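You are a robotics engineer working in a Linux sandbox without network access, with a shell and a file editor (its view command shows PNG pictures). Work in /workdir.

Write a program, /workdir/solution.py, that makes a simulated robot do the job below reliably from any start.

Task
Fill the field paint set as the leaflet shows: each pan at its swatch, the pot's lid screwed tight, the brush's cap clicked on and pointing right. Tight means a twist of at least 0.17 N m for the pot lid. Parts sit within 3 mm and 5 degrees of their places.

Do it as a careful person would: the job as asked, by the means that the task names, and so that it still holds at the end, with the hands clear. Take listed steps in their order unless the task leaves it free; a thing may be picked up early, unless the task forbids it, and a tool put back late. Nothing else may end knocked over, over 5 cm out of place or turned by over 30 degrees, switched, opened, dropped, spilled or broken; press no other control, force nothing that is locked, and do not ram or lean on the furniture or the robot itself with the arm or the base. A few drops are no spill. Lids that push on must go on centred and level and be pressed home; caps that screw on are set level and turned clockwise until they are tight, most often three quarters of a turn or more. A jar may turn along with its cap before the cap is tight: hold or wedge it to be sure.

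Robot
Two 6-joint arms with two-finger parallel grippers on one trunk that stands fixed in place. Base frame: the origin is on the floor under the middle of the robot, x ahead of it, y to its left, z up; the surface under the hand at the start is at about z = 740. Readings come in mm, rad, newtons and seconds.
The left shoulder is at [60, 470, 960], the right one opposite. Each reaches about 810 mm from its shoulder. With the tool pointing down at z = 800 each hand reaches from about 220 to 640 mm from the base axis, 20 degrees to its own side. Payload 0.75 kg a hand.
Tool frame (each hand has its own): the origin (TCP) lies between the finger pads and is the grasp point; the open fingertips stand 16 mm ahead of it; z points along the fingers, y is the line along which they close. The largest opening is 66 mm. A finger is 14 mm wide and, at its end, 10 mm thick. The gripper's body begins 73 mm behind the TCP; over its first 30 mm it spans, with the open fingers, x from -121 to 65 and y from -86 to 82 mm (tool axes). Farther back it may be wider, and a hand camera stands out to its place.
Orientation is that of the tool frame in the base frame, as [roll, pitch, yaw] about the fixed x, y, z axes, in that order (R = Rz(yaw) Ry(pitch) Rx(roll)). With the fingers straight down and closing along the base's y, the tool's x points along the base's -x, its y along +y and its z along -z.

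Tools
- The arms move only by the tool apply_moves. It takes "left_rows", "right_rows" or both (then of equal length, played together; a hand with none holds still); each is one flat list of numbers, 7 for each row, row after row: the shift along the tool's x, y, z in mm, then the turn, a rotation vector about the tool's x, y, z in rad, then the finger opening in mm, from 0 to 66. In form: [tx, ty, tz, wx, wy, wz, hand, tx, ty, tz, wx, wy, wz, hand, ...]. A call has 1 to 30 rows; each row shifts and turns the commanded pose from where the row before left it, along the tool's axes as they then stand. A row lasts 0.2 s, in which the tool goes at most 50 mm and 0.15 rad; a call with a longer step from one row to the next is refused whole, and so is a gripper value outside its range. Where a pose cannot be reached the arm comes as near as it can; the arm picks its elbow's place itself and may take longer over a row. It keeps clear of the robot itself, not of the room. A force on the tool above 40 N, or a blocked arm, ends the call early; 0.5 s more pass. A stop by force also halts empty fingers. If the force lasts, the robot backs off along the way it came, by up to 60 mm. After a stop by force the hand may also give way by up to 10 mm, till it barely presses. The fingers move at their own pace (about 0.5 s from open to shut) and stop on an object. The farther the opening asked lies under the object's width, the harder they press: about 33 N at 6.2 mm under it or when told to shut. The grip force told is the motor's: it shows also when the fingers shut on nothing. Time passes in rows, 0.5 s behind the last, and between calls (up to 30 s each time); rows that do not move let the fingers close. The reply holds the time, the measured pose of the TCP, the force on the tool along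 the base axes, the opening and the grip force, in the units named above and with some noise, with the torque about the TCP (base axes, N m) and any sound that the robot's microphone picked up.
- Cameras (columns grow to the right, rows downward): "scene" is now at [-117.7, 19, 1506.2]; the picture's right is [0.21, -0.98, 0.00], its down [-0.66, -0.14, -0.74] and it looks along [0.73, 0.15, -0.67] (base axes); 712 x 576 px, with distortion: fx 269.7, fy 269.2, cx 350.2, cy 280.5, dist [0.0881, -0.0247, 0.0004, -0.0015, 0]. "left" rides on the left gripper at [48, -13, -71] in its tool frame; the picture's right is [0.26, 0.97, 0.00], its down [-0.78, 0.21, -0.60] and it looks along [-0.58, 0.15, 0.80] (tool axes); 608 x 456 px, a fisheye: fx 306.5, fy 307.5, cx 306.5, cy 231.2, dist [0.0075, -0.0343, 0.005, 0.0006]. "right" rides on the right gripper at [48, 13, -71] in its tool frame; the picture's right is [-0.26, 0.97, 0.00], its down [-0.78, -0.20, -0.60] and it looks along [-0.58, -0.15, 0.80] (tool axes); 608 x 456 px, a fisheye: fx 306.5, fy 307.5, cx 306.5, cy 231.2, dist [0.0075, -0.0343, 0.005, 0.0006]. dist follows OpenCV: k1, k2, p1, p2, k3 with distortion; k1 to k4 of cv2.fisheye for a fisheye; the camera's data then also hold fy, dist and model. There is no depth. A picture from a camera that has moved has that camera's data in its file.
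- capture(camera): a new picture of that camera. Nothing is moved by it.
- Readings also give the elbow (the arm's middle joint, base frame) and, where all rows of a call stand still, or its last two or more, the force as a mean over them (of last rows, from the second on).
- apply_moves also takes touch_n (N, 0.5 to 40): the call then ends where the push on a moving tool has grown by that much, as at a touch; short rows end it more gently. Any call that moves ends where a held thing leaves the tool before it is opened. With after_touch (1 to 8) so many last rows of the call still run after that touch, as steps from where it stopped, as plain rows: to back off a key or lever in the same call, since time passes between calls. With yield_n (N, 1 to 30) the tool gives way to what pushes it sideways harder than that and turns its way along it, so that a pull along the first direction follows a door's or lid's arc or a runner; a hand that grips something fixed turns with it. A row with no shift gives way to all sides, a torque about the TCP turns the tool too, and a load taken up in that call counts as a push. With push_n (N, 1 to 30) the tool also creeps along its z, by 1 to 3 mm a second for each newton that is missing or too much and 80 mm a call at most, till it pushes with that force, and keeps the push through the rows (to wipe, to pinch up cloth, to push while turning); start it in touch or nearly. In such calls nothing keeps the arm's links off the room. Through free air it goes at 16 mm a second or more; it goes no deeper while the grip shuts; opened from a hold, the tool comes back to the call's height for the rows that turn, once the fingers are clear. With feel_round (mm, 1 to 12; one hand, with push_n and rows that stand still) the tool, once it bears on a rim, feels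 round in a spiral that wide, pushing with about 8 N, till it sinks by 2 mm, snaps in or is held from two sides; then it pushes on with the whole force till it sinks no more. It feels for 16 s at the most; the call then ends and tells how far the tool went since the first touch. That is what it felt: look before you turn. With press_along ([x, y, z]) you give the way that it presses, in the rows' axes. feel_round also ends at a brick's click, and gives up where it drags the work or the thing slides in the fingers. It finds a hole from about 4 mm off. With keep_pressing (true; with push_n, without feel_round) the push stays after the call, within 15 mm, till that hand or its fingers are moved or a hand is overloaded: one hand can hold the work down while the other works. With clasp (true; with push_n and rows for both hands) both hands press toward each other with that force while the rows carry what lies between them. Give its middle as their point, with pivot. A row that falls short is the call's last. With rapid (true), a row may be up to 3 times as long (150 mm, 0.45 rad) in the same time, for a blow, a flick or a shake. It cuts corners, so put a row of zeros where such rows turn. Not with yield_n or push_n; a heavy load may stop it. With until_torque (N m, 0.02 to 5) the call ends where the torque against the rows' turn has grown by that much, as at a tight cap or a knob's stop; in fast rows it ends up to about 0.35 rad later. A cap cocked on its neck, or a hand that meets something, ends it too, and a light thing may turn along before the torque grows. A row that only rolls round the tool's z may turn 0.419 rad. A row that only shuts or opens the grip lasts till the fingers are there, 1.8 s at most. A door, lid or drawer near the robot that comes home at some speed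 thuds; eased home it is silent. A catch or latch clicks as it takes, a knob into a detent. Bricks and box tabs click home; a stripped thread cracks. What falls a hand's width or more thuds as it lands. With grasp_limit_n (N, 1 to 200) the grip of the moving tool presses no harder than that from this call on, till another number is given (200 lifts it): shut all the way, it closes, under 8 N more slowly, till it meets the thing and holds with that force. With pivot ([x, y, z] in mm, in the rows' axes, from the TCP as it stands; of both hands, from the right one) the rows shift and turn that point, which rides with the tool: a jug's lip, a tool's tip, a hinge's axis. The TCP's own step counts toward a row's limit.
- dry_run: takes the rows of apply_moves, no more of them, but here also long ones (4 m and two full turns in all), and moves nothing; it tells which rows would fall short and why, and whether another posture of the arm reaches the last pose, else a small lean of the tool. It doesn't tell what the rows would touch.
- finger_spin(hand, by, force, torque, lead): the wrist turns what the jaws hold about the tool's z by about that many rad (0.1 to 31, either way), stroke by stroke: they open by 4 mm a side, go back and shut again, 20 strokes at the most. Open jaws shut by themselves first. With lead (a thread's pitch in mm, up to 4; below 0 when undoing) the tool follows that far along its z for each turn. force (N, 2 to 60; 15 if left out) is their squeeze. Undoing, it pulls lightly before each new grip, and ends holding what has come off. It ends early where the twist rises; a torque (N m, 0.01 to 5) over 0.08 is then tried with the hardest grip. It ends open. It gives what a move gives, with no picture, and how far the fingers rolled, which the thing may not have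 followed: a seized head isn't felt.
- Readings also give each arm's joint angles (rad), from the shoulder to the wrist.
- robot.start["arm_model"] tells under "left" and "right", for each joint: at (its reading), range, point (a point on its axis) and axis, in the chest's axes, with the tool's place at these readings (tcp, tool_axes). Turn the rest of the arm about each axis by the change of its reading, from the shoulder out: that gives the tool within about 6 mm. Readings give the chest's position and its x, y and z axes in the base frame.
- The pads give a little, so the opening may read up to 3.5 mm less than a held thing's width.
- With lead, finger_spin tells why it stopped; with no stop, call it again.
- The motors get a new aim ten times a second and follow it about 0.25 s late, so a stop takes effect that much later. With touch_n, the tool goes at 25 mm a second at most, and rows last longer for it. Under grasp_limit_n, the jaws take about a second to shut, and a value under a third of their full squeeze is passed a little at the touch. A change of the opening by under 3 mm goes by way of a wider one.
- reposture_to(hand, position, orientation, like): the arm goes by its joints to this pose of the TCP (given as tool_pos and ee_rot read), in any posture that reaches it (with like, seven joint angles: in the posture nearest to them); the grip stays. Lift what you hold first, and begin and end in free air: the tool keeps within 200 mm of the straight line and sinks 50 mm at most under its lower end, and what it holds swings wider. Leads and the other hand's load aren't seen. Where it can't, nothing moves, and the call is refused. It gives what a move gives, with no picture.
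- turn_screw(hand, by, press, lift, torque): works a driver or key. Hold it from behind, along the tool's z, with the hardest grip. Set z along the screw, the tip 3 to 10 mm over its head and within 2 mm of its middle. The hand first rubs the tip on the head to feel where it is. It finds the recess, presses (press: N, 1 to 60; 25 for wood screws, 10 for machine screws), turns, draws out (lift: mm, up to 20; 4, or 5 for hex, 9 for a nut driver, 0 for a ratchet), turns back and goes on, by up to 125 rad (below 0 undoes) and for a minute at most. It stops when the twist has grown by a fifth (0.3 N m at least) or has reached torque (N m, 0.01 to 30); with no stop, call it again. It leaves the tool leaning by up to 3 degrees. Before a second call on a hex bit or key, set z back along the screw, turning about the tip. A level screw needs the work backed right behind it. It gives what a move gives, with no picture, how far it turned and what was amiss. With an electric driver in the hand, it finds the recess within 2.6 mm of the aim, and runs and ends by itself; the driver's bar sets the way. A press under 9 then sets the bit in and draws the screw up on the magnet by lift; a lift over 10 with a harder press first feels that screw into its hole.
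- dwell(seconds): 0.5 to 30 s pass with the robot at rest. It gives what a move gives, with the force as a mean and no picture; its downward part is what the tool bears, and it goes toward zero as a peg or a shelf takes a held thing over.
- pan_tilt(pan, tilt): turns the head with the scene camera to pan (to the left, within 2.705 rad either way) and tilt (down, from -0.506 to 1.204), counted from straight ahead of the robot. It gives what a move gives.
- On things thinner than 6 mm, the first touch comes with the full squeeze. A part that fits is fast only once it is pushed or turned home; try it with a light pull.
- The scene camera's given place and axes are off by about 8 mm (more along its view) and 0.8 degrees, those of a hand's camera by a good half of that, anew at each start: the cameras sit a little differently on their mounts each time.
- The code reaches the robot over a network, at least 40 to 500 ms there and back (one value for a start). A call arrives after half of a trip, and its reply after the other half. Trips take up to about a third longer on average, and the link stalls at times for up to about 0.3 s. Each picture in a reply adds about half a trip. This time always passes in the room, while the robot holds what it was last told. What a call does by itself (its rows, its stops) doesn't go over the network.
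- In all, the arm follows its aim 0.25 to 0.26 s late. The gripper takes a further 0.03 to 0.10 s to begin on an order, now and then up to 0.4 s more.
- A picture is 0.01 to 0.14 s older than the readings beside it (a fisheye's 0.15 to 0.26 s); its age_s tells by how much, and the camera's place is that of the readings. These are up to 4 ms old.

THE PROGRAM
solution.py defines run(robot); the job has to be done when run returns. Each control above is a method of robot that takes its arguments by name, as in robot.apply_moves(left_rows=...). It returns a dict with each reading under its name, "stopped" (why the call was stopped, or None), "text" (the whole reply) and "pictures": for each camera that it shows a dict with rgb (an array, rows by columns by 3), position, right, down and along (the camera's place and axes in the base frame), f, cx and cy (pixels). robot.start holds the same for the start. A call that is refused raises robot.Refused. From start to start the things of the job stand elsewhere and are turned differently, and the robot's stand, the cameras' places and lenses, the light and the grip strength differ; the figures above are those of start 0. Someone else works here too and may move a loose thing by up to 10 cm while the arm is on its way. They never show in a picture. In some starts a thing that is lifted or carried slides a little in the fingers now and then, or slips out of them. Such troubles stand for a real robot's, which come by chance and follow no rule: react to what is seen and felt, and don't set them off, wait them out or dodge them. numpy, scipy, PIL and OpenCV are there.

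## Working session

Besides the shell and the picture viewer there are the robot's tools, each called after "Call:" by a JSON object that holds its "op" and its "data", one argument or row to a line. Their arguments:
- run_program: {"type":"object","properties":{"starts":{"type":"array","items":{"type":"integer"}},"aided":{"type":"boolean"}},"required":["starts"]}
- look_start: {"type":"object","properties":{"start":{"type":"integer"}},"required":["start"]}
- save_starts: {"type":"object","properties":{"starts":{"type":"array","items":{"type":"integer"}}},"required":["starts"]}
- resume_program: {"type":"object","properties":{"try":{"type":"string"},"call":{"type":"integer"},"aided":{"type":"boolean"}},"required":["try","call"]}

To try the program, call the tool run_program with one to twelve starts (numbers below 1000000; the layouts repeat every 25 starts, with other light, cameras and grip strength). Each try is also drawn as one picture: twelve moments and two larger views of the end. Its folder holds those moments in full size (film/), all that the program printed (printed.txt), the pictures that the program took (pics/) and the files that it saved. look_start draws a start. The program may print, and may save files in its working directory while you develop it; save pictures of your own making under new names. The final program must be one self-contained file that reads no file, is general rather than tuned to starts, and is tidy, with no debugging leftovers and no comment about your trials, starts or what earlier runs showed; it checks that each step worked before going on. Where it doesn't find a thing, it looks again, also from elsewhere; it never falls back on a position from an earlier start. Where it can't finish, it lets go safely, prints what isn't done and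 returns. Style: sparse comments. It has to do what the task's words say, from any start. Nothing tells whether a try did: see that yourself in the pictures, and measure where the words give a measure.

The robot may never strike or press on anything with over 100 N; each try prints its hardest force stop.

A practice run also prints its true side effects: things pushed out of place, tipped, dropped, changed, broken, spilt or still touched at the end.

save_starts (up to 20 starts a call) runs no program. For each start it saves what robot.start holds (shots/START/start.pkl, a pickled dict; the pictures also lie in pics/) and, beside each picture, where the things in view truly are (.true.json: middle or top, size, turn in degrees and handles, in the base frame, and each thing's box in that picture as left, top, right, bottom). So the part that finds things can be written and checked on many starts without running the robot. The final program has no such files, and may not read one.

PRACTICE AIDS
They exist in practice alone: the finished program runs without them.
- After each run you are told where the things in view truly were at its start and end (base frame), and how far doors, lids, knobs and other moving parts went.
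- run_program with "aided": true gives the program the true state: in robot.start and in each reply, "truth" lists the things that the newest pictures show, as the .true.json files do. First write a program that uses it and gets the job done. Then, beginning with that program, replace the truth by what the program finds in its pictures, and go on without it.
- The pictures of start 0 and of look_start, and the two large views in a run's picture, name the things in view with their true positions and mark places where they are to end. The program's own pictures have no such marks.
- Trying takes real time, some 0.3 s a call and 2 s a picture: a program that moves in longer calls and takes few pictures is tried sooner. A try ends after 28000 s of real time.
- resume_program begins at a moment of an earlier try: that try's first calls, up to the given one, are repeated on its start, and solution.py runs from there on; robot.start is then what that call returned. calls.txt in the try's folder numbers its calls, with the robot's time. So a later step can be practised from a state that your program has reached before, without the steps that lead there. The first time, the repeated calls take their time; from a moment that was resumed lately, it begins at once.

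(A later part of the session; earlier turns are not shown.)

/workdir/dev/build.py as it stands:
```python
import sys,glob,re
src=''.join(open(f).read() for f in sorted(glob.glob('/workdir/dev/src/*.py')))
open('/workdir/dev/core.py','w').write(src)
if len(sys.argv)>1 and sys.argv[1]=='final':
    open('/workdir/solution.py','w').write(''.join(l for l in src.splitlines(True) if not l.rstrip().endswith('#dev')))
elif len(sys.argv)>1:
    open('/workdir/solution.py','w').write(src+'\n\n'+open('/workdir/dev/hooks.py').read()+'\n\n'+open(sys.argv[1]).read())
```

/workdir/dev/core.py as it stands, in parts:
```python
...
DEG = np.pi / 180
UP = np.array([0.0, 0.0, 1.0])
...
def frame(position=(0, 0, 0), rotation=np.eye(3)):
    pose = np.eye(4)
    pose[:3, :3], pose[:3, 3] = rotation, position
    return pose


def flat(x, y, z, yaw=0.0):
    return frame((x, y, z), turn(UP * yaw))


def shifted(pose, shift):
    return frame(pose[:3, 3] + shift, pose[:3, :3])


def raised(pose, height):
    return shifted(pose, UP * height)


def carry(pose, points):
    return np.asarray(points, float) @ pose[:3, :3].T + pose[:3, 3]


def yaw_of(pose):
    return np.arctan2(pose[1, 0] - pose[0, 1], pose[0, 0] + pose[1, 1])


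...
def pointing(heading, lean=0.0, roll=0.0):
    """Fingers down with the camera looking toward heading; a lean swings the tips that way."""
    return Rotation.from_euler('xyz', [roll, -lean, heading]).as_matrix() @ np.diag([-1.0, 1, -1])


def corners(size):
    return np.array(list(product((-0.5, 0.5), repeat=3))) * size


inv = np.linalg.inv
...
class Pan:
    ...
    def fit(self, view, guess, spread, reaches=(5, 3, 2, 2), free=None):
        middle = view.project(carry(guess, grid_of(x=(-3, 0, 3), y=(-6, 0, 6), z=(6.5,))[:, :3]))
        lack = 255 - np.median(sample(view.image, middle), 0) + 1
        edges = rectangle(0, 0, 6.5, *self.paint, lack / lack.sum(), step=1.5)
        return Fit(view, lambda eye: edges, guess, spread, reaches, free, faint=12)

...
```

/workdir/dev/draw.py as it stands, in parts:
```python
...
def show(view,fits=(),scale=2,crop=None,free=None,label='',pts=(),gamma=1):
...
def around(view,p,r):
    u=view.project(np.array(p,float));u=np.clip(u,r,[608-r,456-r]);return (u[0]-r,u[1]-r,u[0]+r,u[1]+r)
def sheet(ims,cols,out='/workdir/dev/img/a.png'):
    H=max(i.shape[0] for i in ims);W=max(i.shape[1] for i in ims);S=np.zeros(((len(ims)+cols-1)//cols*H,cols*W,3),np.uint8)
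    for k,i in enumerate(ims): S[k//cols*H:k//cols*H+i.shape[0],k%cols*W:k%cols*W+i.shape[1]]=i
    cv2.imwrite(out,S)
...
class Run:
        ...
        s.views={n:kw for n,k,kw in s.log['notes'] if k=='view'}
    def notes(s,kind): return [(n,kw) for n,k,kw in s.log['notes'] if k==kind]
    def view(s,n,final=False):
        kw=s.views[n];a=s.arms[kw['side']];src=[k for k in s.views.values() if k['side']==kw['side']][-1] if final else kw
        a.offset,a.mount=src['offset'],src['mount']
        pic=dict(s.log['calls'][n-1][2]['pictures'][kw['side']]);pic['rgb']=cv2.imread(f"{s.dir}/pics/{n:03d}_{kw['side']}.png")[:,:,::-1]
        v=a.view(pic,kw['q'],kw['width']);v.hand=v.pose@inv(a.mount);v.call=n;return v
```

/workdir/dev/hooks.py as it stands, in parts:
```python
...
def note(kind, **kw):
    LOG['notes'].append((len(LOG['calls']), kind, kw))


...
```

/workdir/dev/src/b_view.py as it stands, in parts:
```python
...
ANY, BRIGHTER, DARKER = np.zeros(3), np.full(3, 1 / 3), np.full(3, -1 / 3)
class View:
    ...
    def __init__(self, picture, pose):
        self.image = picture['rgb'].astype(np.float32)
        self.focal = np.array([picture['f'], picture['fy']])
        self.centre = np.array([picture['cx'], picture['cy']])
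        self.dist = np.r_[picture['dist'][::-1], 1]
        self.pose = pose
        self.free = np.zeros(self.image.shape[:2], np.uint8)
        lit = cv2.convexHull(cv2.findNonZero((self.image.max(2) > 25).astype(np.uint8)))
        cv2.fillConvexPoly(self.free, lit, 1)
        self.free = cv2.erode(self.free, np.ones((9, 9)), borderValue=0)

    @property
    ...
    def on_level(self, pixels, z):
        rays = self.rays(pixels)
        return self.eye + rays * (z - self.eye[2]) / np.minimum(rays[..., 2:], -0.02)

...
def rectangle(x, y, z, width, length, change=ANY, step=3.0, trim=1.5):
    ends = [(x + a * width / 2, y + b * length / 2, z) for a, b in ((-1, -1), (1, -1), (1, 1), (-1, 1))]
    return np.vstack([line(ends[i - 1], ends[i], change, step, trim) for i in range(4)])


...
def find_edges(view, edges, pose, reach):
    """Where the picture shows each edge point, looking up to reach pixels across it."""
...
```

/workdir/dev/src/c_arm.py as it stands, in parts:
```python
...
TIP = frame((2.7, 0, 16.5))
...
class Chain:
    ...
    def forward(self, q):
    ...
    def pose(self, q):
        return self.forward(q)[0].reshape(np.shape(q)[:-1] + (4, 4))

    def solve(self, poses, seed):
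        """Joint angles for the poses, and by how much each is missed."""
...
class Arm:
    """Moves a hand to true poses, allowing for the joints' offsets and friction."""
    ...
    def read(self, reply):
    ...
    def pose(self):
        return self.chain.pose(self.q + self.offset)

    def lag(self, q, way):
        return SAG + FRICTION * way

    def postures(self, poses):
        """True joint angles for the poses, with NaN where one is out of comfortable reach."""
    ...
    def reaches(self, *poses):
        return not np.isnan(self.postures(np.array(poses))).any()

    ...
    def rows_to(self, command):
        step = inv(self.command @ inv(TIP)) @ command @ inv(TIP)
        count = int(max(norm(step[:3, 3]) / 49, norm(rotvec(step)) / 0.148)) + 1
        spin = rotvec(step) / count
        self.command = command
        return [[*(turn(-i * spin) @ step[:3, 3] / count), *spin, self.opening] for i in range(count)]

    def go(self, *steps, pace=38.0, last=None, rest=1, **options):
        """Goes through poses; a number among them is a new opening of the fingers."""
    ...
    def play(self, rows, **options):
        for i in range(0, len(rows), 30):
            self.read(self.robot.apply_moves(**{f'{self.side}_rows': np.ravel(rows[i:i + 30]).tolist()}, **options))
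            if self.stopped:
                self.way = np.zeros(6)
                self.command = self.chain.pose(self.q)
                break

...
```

```bash
cd /workdir; sed 's/array//g; s/np.float64//g' runs/010_start9/log.txt | cut -c1-330
```

```text
  3    4s believed cmd [300.17 421.36 938.84] q now [298.33 420.34 928.71]
  4    5s believed cmd [ 299.98 -420.39  938.84] q now [ 299.72 -420.73  929.5 ]
 14   28s fingers 1.00 [ 1.07 -7.63  4.01]
 14   28s base (528, 0.99, ([342.32, -63.49, 766.99]))
 14   28s base (588, 0.99, ([342.95, -58.98, 766.09]))
 14   28s base (612, 0.97, ([340.87, -65.35, 768.26]))
 14   29s base (562, 0.97, ([345.34, -60.88, 763.74]))
 14   29s base (591, 0.95, ([341.65, -63.78, 768.46]))
 14   29s calib [ 0.    0.22 -0.51 -1.24 -1.55 -2.69] 0.94
 14   29s base [351.91 -68.84 768.86] -88.82
 31   64s fingers 1.00 [ 0.11 -4.39  1.3 ]
 31   65s base (644, 0.97, ([343.28, -79.74, 766.74]))
 31   66s base (542, 0.9, ([347.42, -74.94, 771.74]))
 31   66s base (620, 0.97, ([335.71, -81.9 , 762.83]))
 31   67s base (564, 0.99, ([336.28, -72.91, 763.69]))
 31   68s base (525, 0.99, ([338.34, -79.58, 764.11]))
 31   69s calib [-1.25 -0.3   0.35  2.74 -1.38  4.82] 1.68
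 31   69s base [346.08 -71.62 768.78] -89.38
 38   91s yellow pan (([541.25, -42.94, 757.3 ]), (99.92329292691136))
 38   91s orange pan (([ 477.29, -109.04,  758.25]), (91.82077254333825))
 38   91s red pan (([539.92,   8.46, 756.99]), (76.38270555991866))
 38   91s pink pan (([ 476.36, -173.96,  758.39]), (94.53475134570333))
 38   91s purple pan (([476.64, -70.16, 757.64]), (76.59579106617505))
 38   91s blue pan (([ 518.04, -216.97,  757.99]), (7.705247273267435))
 38   91s teal pan (([474.51,  33.05, 758.25]), (99.54528609205234))
 38   91s green pan (([542.  , -94.98, 757.5 ]), (94.90027165816916))
 38   91s brown pan (([475.4 , -18.81, 757.24]), (94.35250384425845))
 38   91s ---- orange pan right 0
 40  102s close 1.00 [ 475.69 -109.22  759.46] [ 477.29 -109.04  757.5 ]
 41  104s at grasp [-3.54 -1.56 -1.9 ] [-0.18  0.25  0.23] [1.25 0.78 1.15]
 42  106s again 0.94 [ 475.27 -109.21  758.8 ]
 43  109s w 29.10 31.30 [-0.02 -0.11  4.61]
 44  111s held 0.94 [-2.21  0.06 -5.12] [ 0.48 -2.7   0.28]
 47  123s held 0.97 [-2.5   0.15 -5.11] [ 0.51 -2.38  0.51]
 47  123s base (356, (0.9129213483146067), ([345.85, -72.41, 769.67]))
 47  123s rel [ 1.71 -2.37 14.1 ] [-0.06  0.3  -0.23]
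 49  128s rel [ 3.31 -2.45  6.84] [-0.15 -0.2   0.07] [-4.3  -6.64  1.97]
 50  132s down [-0.6  -0.9   4.15] [ 0.25 -0.02  0.17] [-3.59 -5.08  5.26]
 51  134s rel [-0.28 -0.29  3.91] [ 0.37 -0.06  0.05] [-3.59 -5.08  5.26]
 52  169s time_s: 100.7
left_tool_pos: [288.7, 419.7, 950.8]
left_ee_rot: [-3.123, -0.023, -3.079]
left_ft_force: [0.5, -0.7, 0.1]
left_mean force: [0.53, -0.14, -0.24]
left_moment: [-0.01, -0.02, -0.01]
left_gripper_width: 66.1
left_gripper_force: 0.1
left_joint angles: [0.195, -0.33, 0.0, 2.285, 0.026, 1.203, 0.248]
left_elbow: [23.3, 479.1, 1262.7]
right_tool_pos: [365.1, 1.4, 785.0]
right_ee_rot: [3.114, 0.016, 1.724]
right_ft_force: [-3.5, -5.9, 10.4]
right_mean force: [-2.18, -3.47, 9.25]
right_moment: [-0.32, 0.3, -0.03]
right_gripper_width: 29.1
right_gripper_force: 31.4
right_joint angles: [1.007, 0.946, 0.0, 0.974, -0.033, 1.215, 2.436]
right_elbow: [209.8, -236.5, 1087.6]
right joints allow a turn about the tool's z of: [0.524, -5.411]
the right tool went since the first touch: [-8.7, 5.6, -0.1]
chest position: [-0.2, -0.1, 959.9]
chest axes: [[1.0, 0.0, 0.0002], [0.0, 1.0, 0.0001], [-0.0002, -0.0001, 1.0]]
head pan, tilt: [0.054, 0.873]
 52  169s felt [-6.65 -8.84  3.7 ] [ 0.14 -0.37  0.62] [-2.18 -3.47  9.25]
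 53  172s rel [-0.98 -0.05  3.88] [ 0.32 -0.39 -0.78] [-2.18 -3.47  9.25] [338.94 -68.32 769.52]
 55  178s FINAL 0.59 [0.51 3.29 0.13] [-0.09 -4.77  0.04]
 56  182s ---- red pan right 35
 58  190s lost
 59  194s ---- pink pan right 0
 61  200s close 1.00 [ 476.22 -174.58  759.28] [ 476.36 -173.96  757.5 ]
 62  201s at grasp [-0.51 -0.13 -5.56] [-0.17 -0.02  0.06] [-5.1  -3.15 14.76]
 63  204s again 0.96 [ 476.76 -174.36  758.82]
 64  205s STOPPED apply_moves stopped in row 1 (right hand): the force on the tool passed its limit at 40 N (the readings are from after the stop); the commanded pose is now the measured one
 64  206s w 39.80 0.10 [-6.17 -4.25 19.64]
 65  208s held 0.97 [-1.64  0.96 -7.29] [ 1.08 -1.6   1.29]
 68  218s held 0.97 [-1.98  0.86 -7.79] [ 1.14 -2.06  0.56]
 68  218s base (338, (0.9526627218934911), ([334.47, -66.39, 769.25]))
 68  218s rel [-2.29  1.65 26.34] [0.99 0.31 0.43]
 70  223s rel [-2.49  2.17 16.83] [1.36 0.76 0.44] [0.62 1.54 1.19]
 71  226s down [-3.63  3.02 12.2 ] [1.23 0.85 0.27] [-2.44 -3.53  0.71]
 72  228s rel [-2.82  3.02 12.26] [1.45 0.81 0.33] [-2.44 -3.53  0.71]
 73  257s time_s: 153.8
left_tool_pos: [288.6, 419.8, 951.4]
left_ee_rot: [-3.122, -0.019, -3.079]
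left_ft_force: [0.3, -0.1, 0.3]
left_mean force: [0.13, -0.05, -0.02]
left_moment: [0.01, 0.01, -0.02]
left_gripper_width: 66.1
left_gripper_force: 0.1
left_joint angles: [0.195, -0.332, 0.0, 2.285, 0.026, 1.203, 0.248]
left_elbow: [20.0, 480.2, 1261.2]
right_tool_pos: [365.1, -36.3, 785.5]
right_ee_rot: [3.091, -0.007, 1.751]
right_ft_force: [-3.9, -4.4, 9.2]
right_mean force: [-0.21, -1.05, 9.3]
right_moment: [-0.2, 0.26, 0.0]
right_gripper_width: 28.8
right_gripper_force: 31.8
right_joint angles: [0.969, 0.803, 0.0, 1.257, -0.037, 1.042, 2.377]
right_elbow: [203.1, -257.9, 1125.8]
right joints allow a turn about the tool's z of: [0.524, -5.411]
the right tool went since the first touch: [-0.5, 4.3, -0.1]
chest position: [-0.1, -0.1, 959.9]
chest axes: [[1.0, 0.0, 0.0002], [0.0, 1.0, 0.0001], [-0.0002, -0.0001, 1.0]]
head pan, tilt: [0.054, 0.873]
stops so far: 1, the hardest at 40 N
 73  257s felt [-8.45  2.93  7.39] [1.01 1.24 1.16] [-0.21 -1.05  9.3 ]
 74  260s rel [-3.27  3.14  7.39] [1.3  1.14 0.24] [-0.21 -1.05  9.3 ] [335.1  -62.45 769.49]
 76  265s FINAL 0.48 [-0.01  3.93 -0.42] [-0.06  0.47  1.87]
 77  268s ---- purple pan right 0
 79  273s close 0.98 [475.19 -69.86 758.78] [476.64 -70.16 757.5 ]
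 80  275s at grasp [-0.17 -2.89 -5.07] [-0.42  0.17 -0.66] [-2.17 -3.8  15.01]
 81  277s again 0.83 [475.56 -69.62 758.62]
 82  281s w 28.80 31.00 [-0.97 -1.77 14.77]
 83  284s held 0.97 [-3.11  0.04 -8.43] [ 0.46 -2.18  0.52]
 85  295s held 0.97 [-3.22  0.22 -8.3 ] [ 0.48 -1.4   0.82]
 85  295s base (236, (0.902542372881356), ([331.83, -62.02, 769.35]))
 85  295s rel [ 1.07 -0.75  6.95] [-0.18  0.43 -1.47]
 87  301s rel [ 0.66 -0.7   6.87] [ 0.17 -0.27 -0.75] [ -7.86 -10.03  18.13]
 88  306s down [-0.3  -0.59  6.86] [-0.11 -0.18 -0.66] [-11.69 -16.2   25.88]
 89  308s rel [ 0.85 -0.54  6.51] [ 0.11 -0.42 -0.53] [-11.69 -16.2   25.88]
 90  351s time_s: 194.9
left_tool_pos: [288.6, 419.8, 951.5]
left_ee_rot: [-3.122, -0.019, -3.079]
left_ft_force: [1.6, -0.1, 0.5]
left_mean force: [0.04, 0.04, -0.09]
left_moment: [0.03, 0.0, 0.0]
left_gripper_width: 66.1
left_gripper_force: 0.1
left_joint angles: [0.195, -0.332, 0.0, 2.285, 0.026, 1.203, 0.248]
left_elbow: [20.0, 480.2, 1261.2]
right_tool_pos: [352.2, -57.1, 784.9]
right_ee_rot: [3.124, 0.022, 1.663]
right_ft_force: [-3.0, -6.7, 10.1]
right_mean force: [-0.84, -1.07, 9.66]
right_moment: [-0.24, 0.31, 0.09]
right_gripper_width: 28.6
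right_gripper_force: 31.1
right_joint angles: [0.965, 0.756, 0.0, 1.351, -0.031, 1.042, 2.459]
right_elbow: [203.2, -266.0, 1136.3]
right joints allow a turn about the tool's z of: [0.524, -5.411]
the right tool went since the first touch: [-8.4, 4.2, 0.0]
chest position: [-0.1, -0.1, 959.9]
chest axes: [[1.0, 0.0, 0.0002], [0.0, 1.0, 0.0001], [-0.0002, -0.0001, 1.0]]
head pan, tilt: [0.054, 0.873]
stops so far: 1, the hardest at 40 N
 90  351s felt [-4.46 -9.18  6.95] [-0.24 -0.06 -4.98] [-0.84 -1.07  9.66]
 91  354s rel [ 5.85 -3.73  6.55] [-0.06 -0.48 -5.35] [-0.84 -1.07  9.66] [326.52 -52.6  769.41]
 93  362s FINAL 0.13 [0.05 1.72 0.37] [-0.43  0.21  0.  ]
 94  366s ---- blue pan right 0
 96  372s close 1.00 [ 516.44 -217.    759.3 ] [ 518.04 -216.97  757.5 ]
 97  374s at grasp [-0.4   1.75 -5.55] [-0.57  1.04  0.68] [-5.69 -3.91 20.35]
 98  377s again 0.98 [ 516.8  -216.62  759.44]
 99  383s w 28.30 31.00 [-3.59 -0.02 18.85]
100  385s held 0.97 [ 2.12  0.02 -8.32] [ 0.15 -4.49  0.49]
102  396s held 1.00 [ 1.93  0.02 -8.18] [ 0.17 -3.45  0.35]
102  396s base (237, (0.869198312236287), ([324.88, -52.15, 769.35]))
102  396s rel [-3.57 -0.06 18.03] [0.18 1.52 0.56]
104  402s rel [-6.14  1.93 10.7 ] [0.57 5.29 1.55] [-4.13 -5.08 16.92]
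105  406s down [-7.38  2.89 10.27] [0.79 1.07 0.54] [-5.64 -7.89 21.48]
106  408s rel [-5.82  2.95  9.71] [0.82 4.12 0.72] [-5.64 -7.89 21.48]
107  450s time_s: 234.0
left_tool_pos: [288.6, 419.8, 951.6]
left_ee_rot: [-3.122, -0.019, -3.079]
left_ft_force: [-0.8, 0.0, -0.2]
left_mean force: [0.03, -0.05, -0.01]
left_moment: [0.03, 0.02, 0.0]
left_gripper_width: 66.1
left_gripper_force: 0.1
left_joint angles: [0.195, -0.333, 0.0, 2.285, 0.026, 1.203, 0.248]
left_elbow: [20.0, 480.2, 1261.2]
right_tool_pos: [352.6, -70.0, 785.7]
right_ee_rot: [3.124, 0.087, 1.77]
right_ft_force: [-0.4, -4.3, 3.6]
right_mean force: [0.47, -0.77, 9.87]
right_moment: [-0.02, 0.05, 0.07]
right_gripper_width: 28.3
right_gripper_force: 31.3
right_joint angles: [0.969, 0.747, 0.0, 1.365, -0.084, 1.077, 2.382]
right_elbow: [200.8, -265.6, 1138.2]
right joints allow a turn about the tool's z of: [0.524, -5.411]
the right tool went since the first touch: [-6.1, 1.5, -3.4]
chest position: [0.0, -0.0, 959.9]
chest axes: [[1.0, 0.0, 0.0], [0.0, 1.0, 0.0], [0.0, 0.0, 1.0]]
head pan, tilt: [0.054, 0.873]
stops so far: 1, the hardest at 40 N
107  450s felt [-8.42 -3.29  6.42] [ 0.66 -1.22  2.06] [ 0.47 -0.77  9.87]
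108  453s rel [-4.83  2.79  5.98] [0.65 2.74 3.5 ] [ 0.47 -0.77  9.87] [319.23 -49.28 769.44]
110  458s FINAL 0.97 [-3.01  4.66  5.01] [-2.16 -3.78  4.27]
111  461s end
```

```bash
cd /workdir/dev; cat > t3.py <<'E'
from draw import *
r=Run('010')
for n,kw in r.notes('go'):
    if n>51: break
    a=r.arms[kw['side']];qc=a.chain.solve(kw['command'],kw['q'])[0];J=a.chain.forward(kw['q'])[1][0];p=a.chain.pose(kw['q'])
    wr=carry(p,a.chain.wrist);print(n,kw['side'][0],'%2d'%kw['n'],'t%.1f'%r.log['calls'][n-1][3],'way',kw['way'].round().astype(int),'lag',((qc-kw['q'])*1e3).round().astype(int),'d',((kw['q']-kw['first'])*1e3).round().astype(int),'arm',J[2,1:3].round(),'err',(p[:3,3]-a.chain.pose(kw['aim'])[:3,3]).round(1))
ims=[]
for n,kw in r.notes('pan')[:9]:
    v=r.view(n);p=Pan(kw['colour']);f=p.fit(v,kw['pose'],(3,3,3,.05,.05,.2));c=carry(f.pose,corners(p.size))
    ims.append(show(v,[f],3,around(v,f.pose[:3,3],80),label=str(n),pts=[c]))
sheet(ims,3)
E
python3 t3.py
```

```text
1 l  9 t1.5 way [-1 -1  1 -1 -1 -1] lag [ -8 -28   2  -1   0  -7] d [-580 -753 1018   -4 -293 -584] arm [-245. -278.] err [-0.3 -0.8  2.6]
2 r  6 t1.2 way [-1 -1  1  0 -1 -1] lag [ -1 -38   7  -1  -4  -1] d [-494 -371  687    3 -333 -497] arm [-246. -275.] err [0.4 0.1 1.6]
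5 l 10 t1.8 way [ 1  1 -1  1  1 -1] lag [  3  -5 -13  -1   4  -2] d [  764   874 -1176     5   305  -200] arm [-509. -294.] err [-1.9  1.  -1.5]
7 l  4 t2.1 way [ 1  1 -1 -1  1  1] lag [  2   3 -36  -5  16  -2] d [ 271  224 -173 -252  -70  737] arm [-557. -298.] err [-1.5  3.9 -3.9]
9 l 10 t2.0 way [-1  1 -1  1 -1 -1] lag [-2 -5 -9  4 -1 -5] d [ -341   -87   178   566  -153 -1552] arm [-552. -307.] err [-0.1 -0.  -0.5]
11 l  6 t2.0 way [ 1 -1  1 -1 -1  1] lag [  2 -44  -1   2  -2  -1] d [ 188 -202  544 -322 -703  822] arm [-545. -340.] err [-0.4  2.4 -2.6]
13 l  6 t2.1 way [-1  1 -1  1  1  1] lag [ -3  -8 -16   3   4   4] d [-131  297 -682  276  794  162] arm [-561. -298.] err [-2.2  2.  -3.6]
15 l  6 t2.4 way [-1  1 -1 -1  1 -1] lag [ -3  -4 -39  -2  16   0] d [-254  -64   24 -248  -27 -126] arm [-567. -313.] err [-4.2  3.9 -9. ]
17 l  5 t1.3 way [-1 -1  1  1 -1 -1] lag [ -5 -47   7   3  -2  -4] d [-229 -334  542    6  -89    3] arm [-457. -273.] err [-0.3 -1.6 -1.2]
19 l  5 t1.3 way [ 1 -1  1 -1 -1  1] lag [ -6 -35   7   0  -4  -6] d [ 231 -401  582   -6 -192    9] arm [-328. -252.] err [-0.7 -2.1  3. ]
21 l  6 t1.5 way [-1 -1  1  1  1  1] lag [ -2 -18   0   4  -1   6] d [-493 -371  241    6  125  192] arm [-234. -270.] err [-2.8  0.4  4.3]
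22 r  9 t2.5 way [ 1  1 -1  1  1 -1] lag [  3  -9 -17  -1  13  -5] d [ 715  638 -774    8  141 -200] arm [-444. -285.] err [-1.7 -0.4 -4.2]
24 r  8 t1.4 way [ 1  1 -1 -1  1  1] lag [  2  -5 -15  -5   3   4] d [ 190  185 -101 -248   -3 1150] arm [-467. -263.] err [-1.4 -2.1 -1.3]
26 r 15 t2.5 way [-1  1 -1  1 -1 -1] lag [ -3  -7 -11   6  -2  -3] d [ -434   -29    75   573   -68 -2413] arm [-462. -265.] err [-0.3 -0.6 -1.3]
28 r  9 t2.0 way [ 1 -1  1 -1 -1  1] lag [  8 -38   5 -21  -5  26] d [ 235 -251  592 -310 -845 1235] arm [-442. -310.] err [ 0.9 -0.9  1.9]
30 r  6 t1.5 way [-1  1 -1  1  1  1] lag [ -1  -7 -11   4   1   5] d [-169  270 -591  288  823   85] arm [-461. -260.] err [-1.4 -1.8 -1.3]
32 r  4 t3.7 way [-1  1 -1 -1  1 -1] lag [ -5  -2 -32  -1  13  -7] d [ -27  272 -584 -345  147 -157] arm [-573. -317.] err [-3.7 -2.2 -5.4]
34 r  5 t1.6 way [-1 -1  1  1 -1 -1] lag [ -7 -43   0   4  -1  -8] d [-229 -332  548    5  -88    1] arm [-461. -275.] err [-2.   1.7 -1.2]
36 r  5 t1.7 way [ 1 -1  1  1 -1  1] lag [  6 -29   2   1  -7   3] d [ 215 -401  574    5 -182   -5] arm [-332. -256.] err [-0.7 -1.3  3.7]
38 r  6 t2.0 way [-1 -1  1 -1  1  1] lag [ -1 -30   9   2   3   3] d [-484 -349  227   -8  115  200] arm [-242. -273.] err [ 0.9 -1.4  3.9]
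39 r 16 t7.3 way [ 1  1  1  1 -1 -1] lag [ 2 -2 -4  1 -1 -4] d [  516  1187 -1231     9    60 -1088] arm [-546. -275.] err [-2.1 -0.4 -1. ]
41 r  3 t1.8 way [ 1  1  1  0 -1 -1] lag [  1   1 -14  -1   4   0] d [  2  43  26   0 -67  -2] arm [-543. -267.] err [-3.5 -1.6 -1.9]
43 r  1 t3.2 way [ 1  1  1  0 -1 -1] lag [  0   0 -14  -1   5  -1] d [-1  4 -6  3  2 -3] arm [-543. -266.] err [ 0.7  0.7 -0.4]
46 r 30 t1.8 way [ 1  1  1  1 -1  0] lag [ 2 -3 -7  0  1  0] d [ 243  -16  -60   30   31 3391] arm [-561. -288.] err [-2.6 -1.4 -2.3]
48 r  2 t2.3 way [ 1  1 -1 -1  1 -1] lag [  1   1 -24  -5   8  -3] d [  1  17 -10  -4   3  -4] arm [-560. -284.] err [-2.4 -2.5 -0.9]
50 r  3 t3.5 way [ 1  1 -1 -1  0  0] lag [ -1   0 -10  -1   0  -1] d [  3  16 -21  -4  -1   3] arm [-564. -286.] err [-0.8  0.6  2.2][ WARN:0@0.959] global loadsave.cpp:275 findDecoder imread_('/workdir/runs/010_start9/pics/040_right.png'): can't open/read file: check file path/integrity
Traceback (most recent call last):
  File "/workdir/dev/t3.py", line 9, in <module>
    v=r.view(n);p=Pan(kw['colour']);f=p.fit(v,kw['pose'],(3,3,3,.05,.05,.2));c=carry(f.pose,corners(p.size))
  File "/workdir/dev/draw.py", line 38, in view
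    pic=dict(s.log['calls'][n-1][2]['pictures'][kw['side']]);pic['rgb']=cv2.imread(f"{s.dir}/pics/{n:03d}_{kw['side']}.png")[:,:,::-1]
                                                                        ~~~~~~~~~~~~~~~~~~~~~~~~~~~~~~~~~~~~~~~~~~~~~~~~~~~~^^^^^^^^^^
TypeError: 'NoneType' object is not subscriptable
```

View /workdir/dev/img/a.png

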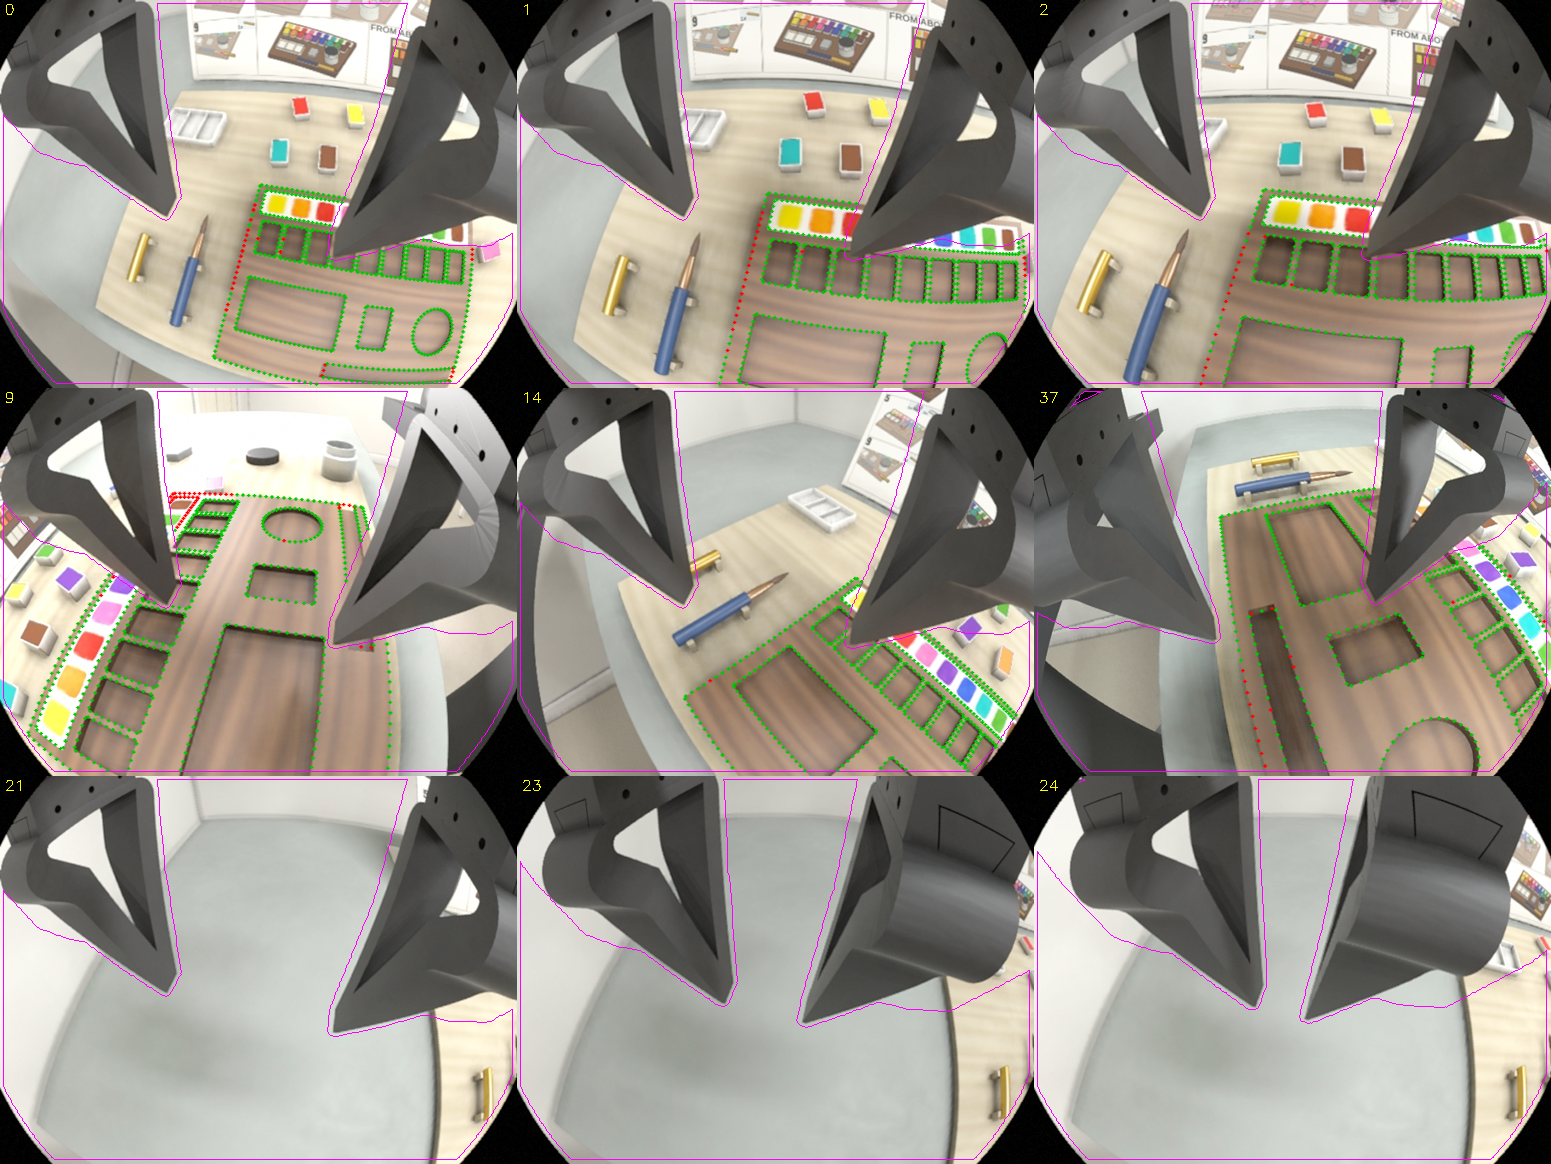

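```bash
cd /workdir/dev; ls ../runs/010_start9/pics/*.png | sed 's/.*\///' | tr '\n' ' '; python3 -c "
from draw import *
print(list(Run('010').views))"; sed -n '1,8p;38,54p' ../runs/010_start9/calls.txt | tr '\n' ';'
```

```text
000_left.png 000_right.png 000_scene.png 007_left.png 010_left.png 012_left.png 015_left.png 017_left.png 020_left.png 022_left.png 024_left.png 028_right.png 031_right.png 033_right.png 036_right.png 038_right.png 041_right.png 043_right.png 045_right.png 050_right.png 052_right.png 054_right.png 058_right.png 060_right.png 062_right.png 065_right.png 067_right.png 071_right.png 075_right.png 077_right.png 080_right.png 084_right.png 086_right.png 088_right.png 091_right.png 093_right.png 097_right.png 099_right.png 101_right.png 104_right.png 106_right.png 108_right.png 111_right.png 113_right.png 116_right.png 119_right.png 121_right.png 123_right.png 125_right.png 127_right.png 130_right.png 132_right.png [6, 8, 10, 12, 14, 16, 18, 20, 23, 25, 27, 29, 31, 33, 35, 37, 40, 42, 44, 47, 49, 51, 53, 55, 58, 61, 63, 65, 68, 70, 72, 74, 76, 79, 81, 83, 85, 87, 89, 91, 93, 96, 98, 100, 102, 104, 106, 108, 110]
1 2.7 s apply_moves;2 4.7 s apply_moves;3 5.5 s reposture_to;4 6.3 s reposture_to;5 9.3 s apply_moves;6 9.4 s capture;7 12.4 s apply_moves;8 12.4 s capture;38 59.8 s apply_moves;39 70.6 s apply_moves;40 70.6 s capture;41 72.3 s apply_moves;42 72.4 s capture;43 74.3 s apply_moves;44 74.4 s capture;45 81.1 s apply_moves;46 82.1 s apply_moves;47 82.1 s capture;48 83.8 s apply_moves;49 83.8 s capture;50 85.8 s apply_moves;51 85.8 s capture;52 100.7 s apply_moves;53 100.8 s capture;54 103.1 s apply_moves;
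```

```bash
cd /workdir/dev; python3 - <<'E'
s=open('draw.py').read()
s=s.replace('''cv2.imread(f"{s.dir}/pics/{n:03d}_{kw['side']}.png")''','''cv2.imread(s.files[n])''')
s=s.replace('''    def notes(s,kind)''','''        F=sorted((f for f in glob.glob(s.dir+'/pics/*.png') if not f.split('/')[-1].startswith('000')),key=lambda f:int(f.split('/')[-1].split('_')[0]))
        s.files=dict(zip([i+1 for i,c in enumerate(s.log['calls']) if c[0]=='capture'],F))
    def notes(s,kind)''')
open('draw.py','w').write(s)
E
cat > t3.py <<'E'
from draw import *
r=Run('010')
ims=[]
for n,kw in r.notes('pan'):
    if n not in(40,42,44,49,51,55,68,76,110): continue
    v=r.view(n);p=Pan(kw['colour']);f=p.fit(v,kw['pose'],(3,3,3,.05,.05,.2));c=carry(f.pose,corners(p.size))
    ims.append(show(v,[f],3,around(v,f.pose[:3,3],80),label=str(n),pts=[c]))
sheet(ims,3)
E
python3 t3.py && echo ok
```

```text
ok
```

View /workdir/dev/img/a.png

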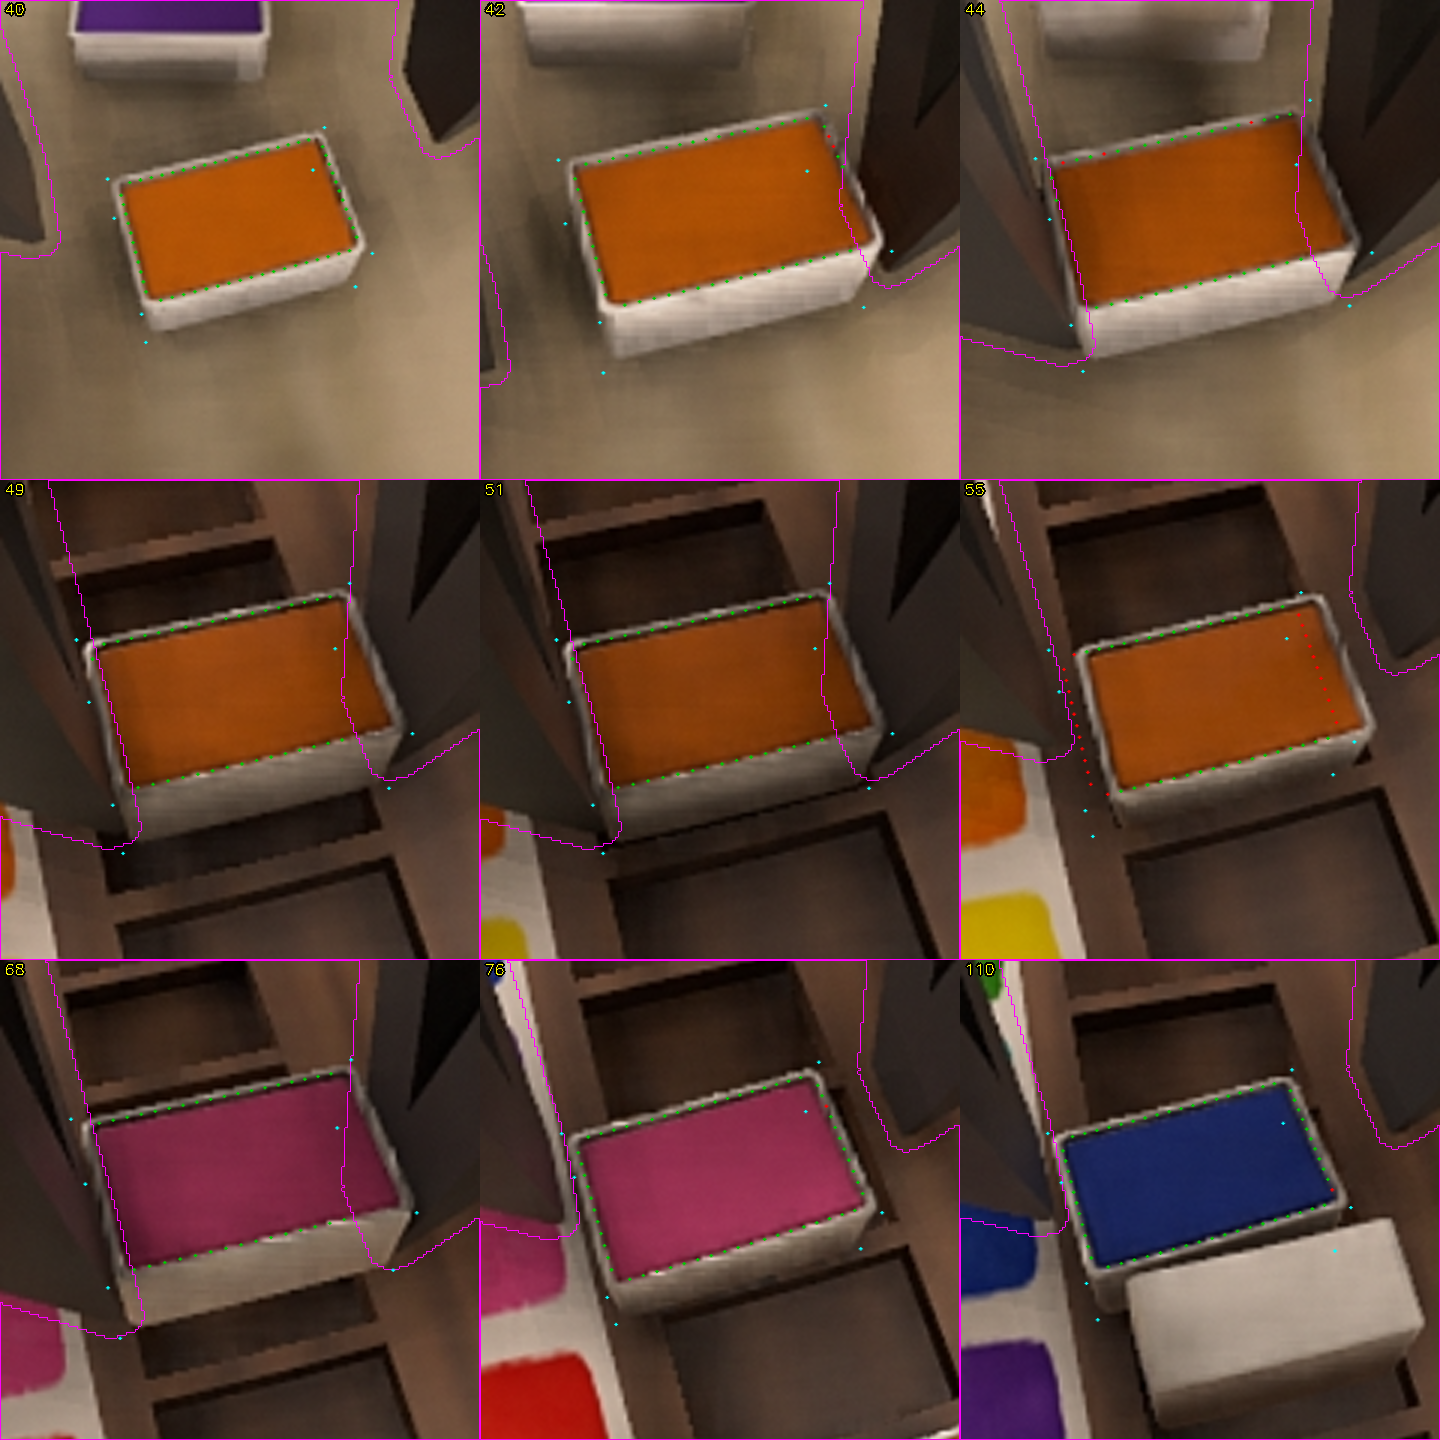

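```bash
cd /workdir/dev; python3 - <<'E'
p='src/b_view.py';s=open(p).read()
s=s.replace('''        self.free = np.zeros(self.image.shape[:2], np.uint8)
        lit = cv2.convexHull(cv2.findNonZero((self.image.max(2) > 25).astype(np.uint8)))
        cv2.fillConvexPoly(self.free, lit, 1)
        self.free = cv2.erode(self.free, np.ones((9, 9)), borderValue=0)
''','''        lit = np.zeros(self.image.shape[:2], np.uint8)
        cv2.fillConvexPoly(lit, cv2.convexHull(cv2.findNonZero((self.image.max(2) > 25).astype(np.uint8))), 1)
        self.free = self.lit = cv2.erode(lit, np.ones((9, 9)), borderValue=0)
''')
open(p,'w').write(s)
E
python3 build.py; cat > t3.py <<'E'
from draw import *
r=Run('010')
for n,kw in r.notes('pan'):
    if n not in(40,42,61,63,79,81,96,98): continue
    v=r.view(n);p=Pan(kw['colour']);f=p.fit(v,kw['pose'],(3,3,3,.05,.05,.2),free=v.lit)
    def dims(found,edges,z):
        P=carry(inv(flat(*f.pose[:2,3],z,yaw_of(f.pose))),v.on_level(found,z));e=edges
        xp,xm,yp,ym=[np.median(P[m,i]) if m.any() else np.nan for m,i in((e[:,4]>.5,0),(e[:,4]<-.5,0),(e[:,3]<-.5,1),(e[:,3]>.5,1))]
        return np.array([xp-xm,yp-ym,(xp+xm)/2,(yp+ym)/2])
    a=dims(f.found[f.good],f.edges[f.good],764)
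    E=rectangle(0,0,6.5,18,29,DARKER,1.5,3);fo,_,st=find_edges(v,E,f.pose,2);b=dims(fo[st>5],E[st>5],764)
    print(n,p.colour,a,b,carry(inv(f.pose),v.eye))
E
python3 t3.py
cat > x2.py <<'E'
@logged
def run(robot):
    arms=[Arm(robot,h) for h in('left','right')]
    park={a.side:frame((300,s*420,930),pointing(0)) for a,s in zip(arms,(1,-1))}
    for a in arms: a.go(park[a.side])
    for a in arms:
        t=park[a.side]@inv(TIP)
        a.read(robot.reposture_to(hand=a.side,position=t[:3,3].tolist(),orientation=Rotation.from_matrix(t[:3,:3]).as_euler('xyz').tolist()))
        a.command=park[a.side].copy();a.way[:]=0
    rng=np.random.default_rng(int(abs(robot.start['left_tool_pos'][0])*10))
    for a,s in zip(arms,(1,-1)):
        for rad,lean in((380,0),(480,0),(560,0),(590,0),(630,20),(690,38)):
            h=-s*np.radians(rng.uniform(10,30));out=np.array([np.cos(h),np.sin(h),0]);side=np.cross(UP,out)
            P=frame(a.chain.shoulder*(1,1,0)+out*min(rad,585 if lean==0 else 999)+UP*(830 if rad<620 else 830),pointing(h+(rng.uniform(-1,1) if lean==0 else 0),lean*DEG))
            if not a.reaches(P): P=shifted(P,-out*15)
            if rad>560: 
                h=-s*55*DEG;out=np.array([np.cos(h),np.sin(h),0]);P=frame(a.chain.shoulder*(1,1,0)+out*(rad-5)+UP*830,pointing(h,lean*DEG))
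            a.go(raised(P,12),P,last=4)
            q=a.postures(P)[0]
            for k in range(3):
                sg=rng.choice([-1,1],6) if k!=1 else -sg
                if k==2: sg[1]=1
                q=q+sg*np.array([15,15,25,25,25,25])*1e-3
                q0=a.q.copy();rows=[];a.way=sg*1.0;start=q-sg*np.array([15,15,25,25,25,25])*1e-3
                for t in np.linspace(0,1,6)[1:]: rows+=a.rows_to(a.chain.pose(start+(q-start)*t+a.lag(q,a.way)))
                a.play(rows+[[0.]*6+[66.]]);a.note('go',aim=q,first=q0,n=-1)
        a.go(raised(a.pose,60),park[a.side])
E
python3 build.py x2.py
```

```text
40 orange [17.11 28.14  0.9  -0.42] [19.41 30.03  0.88 -0.42] [-43.44  18.5  115.11]
42 orange [17.09 28.2   1.06 -0.59] [19.2  30.05  1.21 -0.55] [-45.41  21.75  84.36]
61 pink [17.11 28.17  0.92 -0.52] [19.51 29.97  0.83 -0.49] [-42.47  21.66 101.19]
63 pink [17.24 28.05  0.81 -0.43] [19.12 29.76  0.85 -0.43] [-43.38  19.62  81.55]
79 purple [16.86 28.08  0.61 -0.19] [19.36 29.93  0.73 -0.19] [-48.26  16.15 102.05]
81 purple [17.35 28.09  0.76 -0.31] [19.26 29.85  0.71 -0.3 ] [-45.41  17.35  83.12]
96 blue [17.1  28.14  0.73 -0.33] [19.   29.91  0.72 -0.3 ] [-41.6   18.06 102.48]
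98 blue [17.2  28.18  0.76 -0.36] [19.03 29.69  0.76 -0.3 ] [-42.25  17.93  82.71]
```

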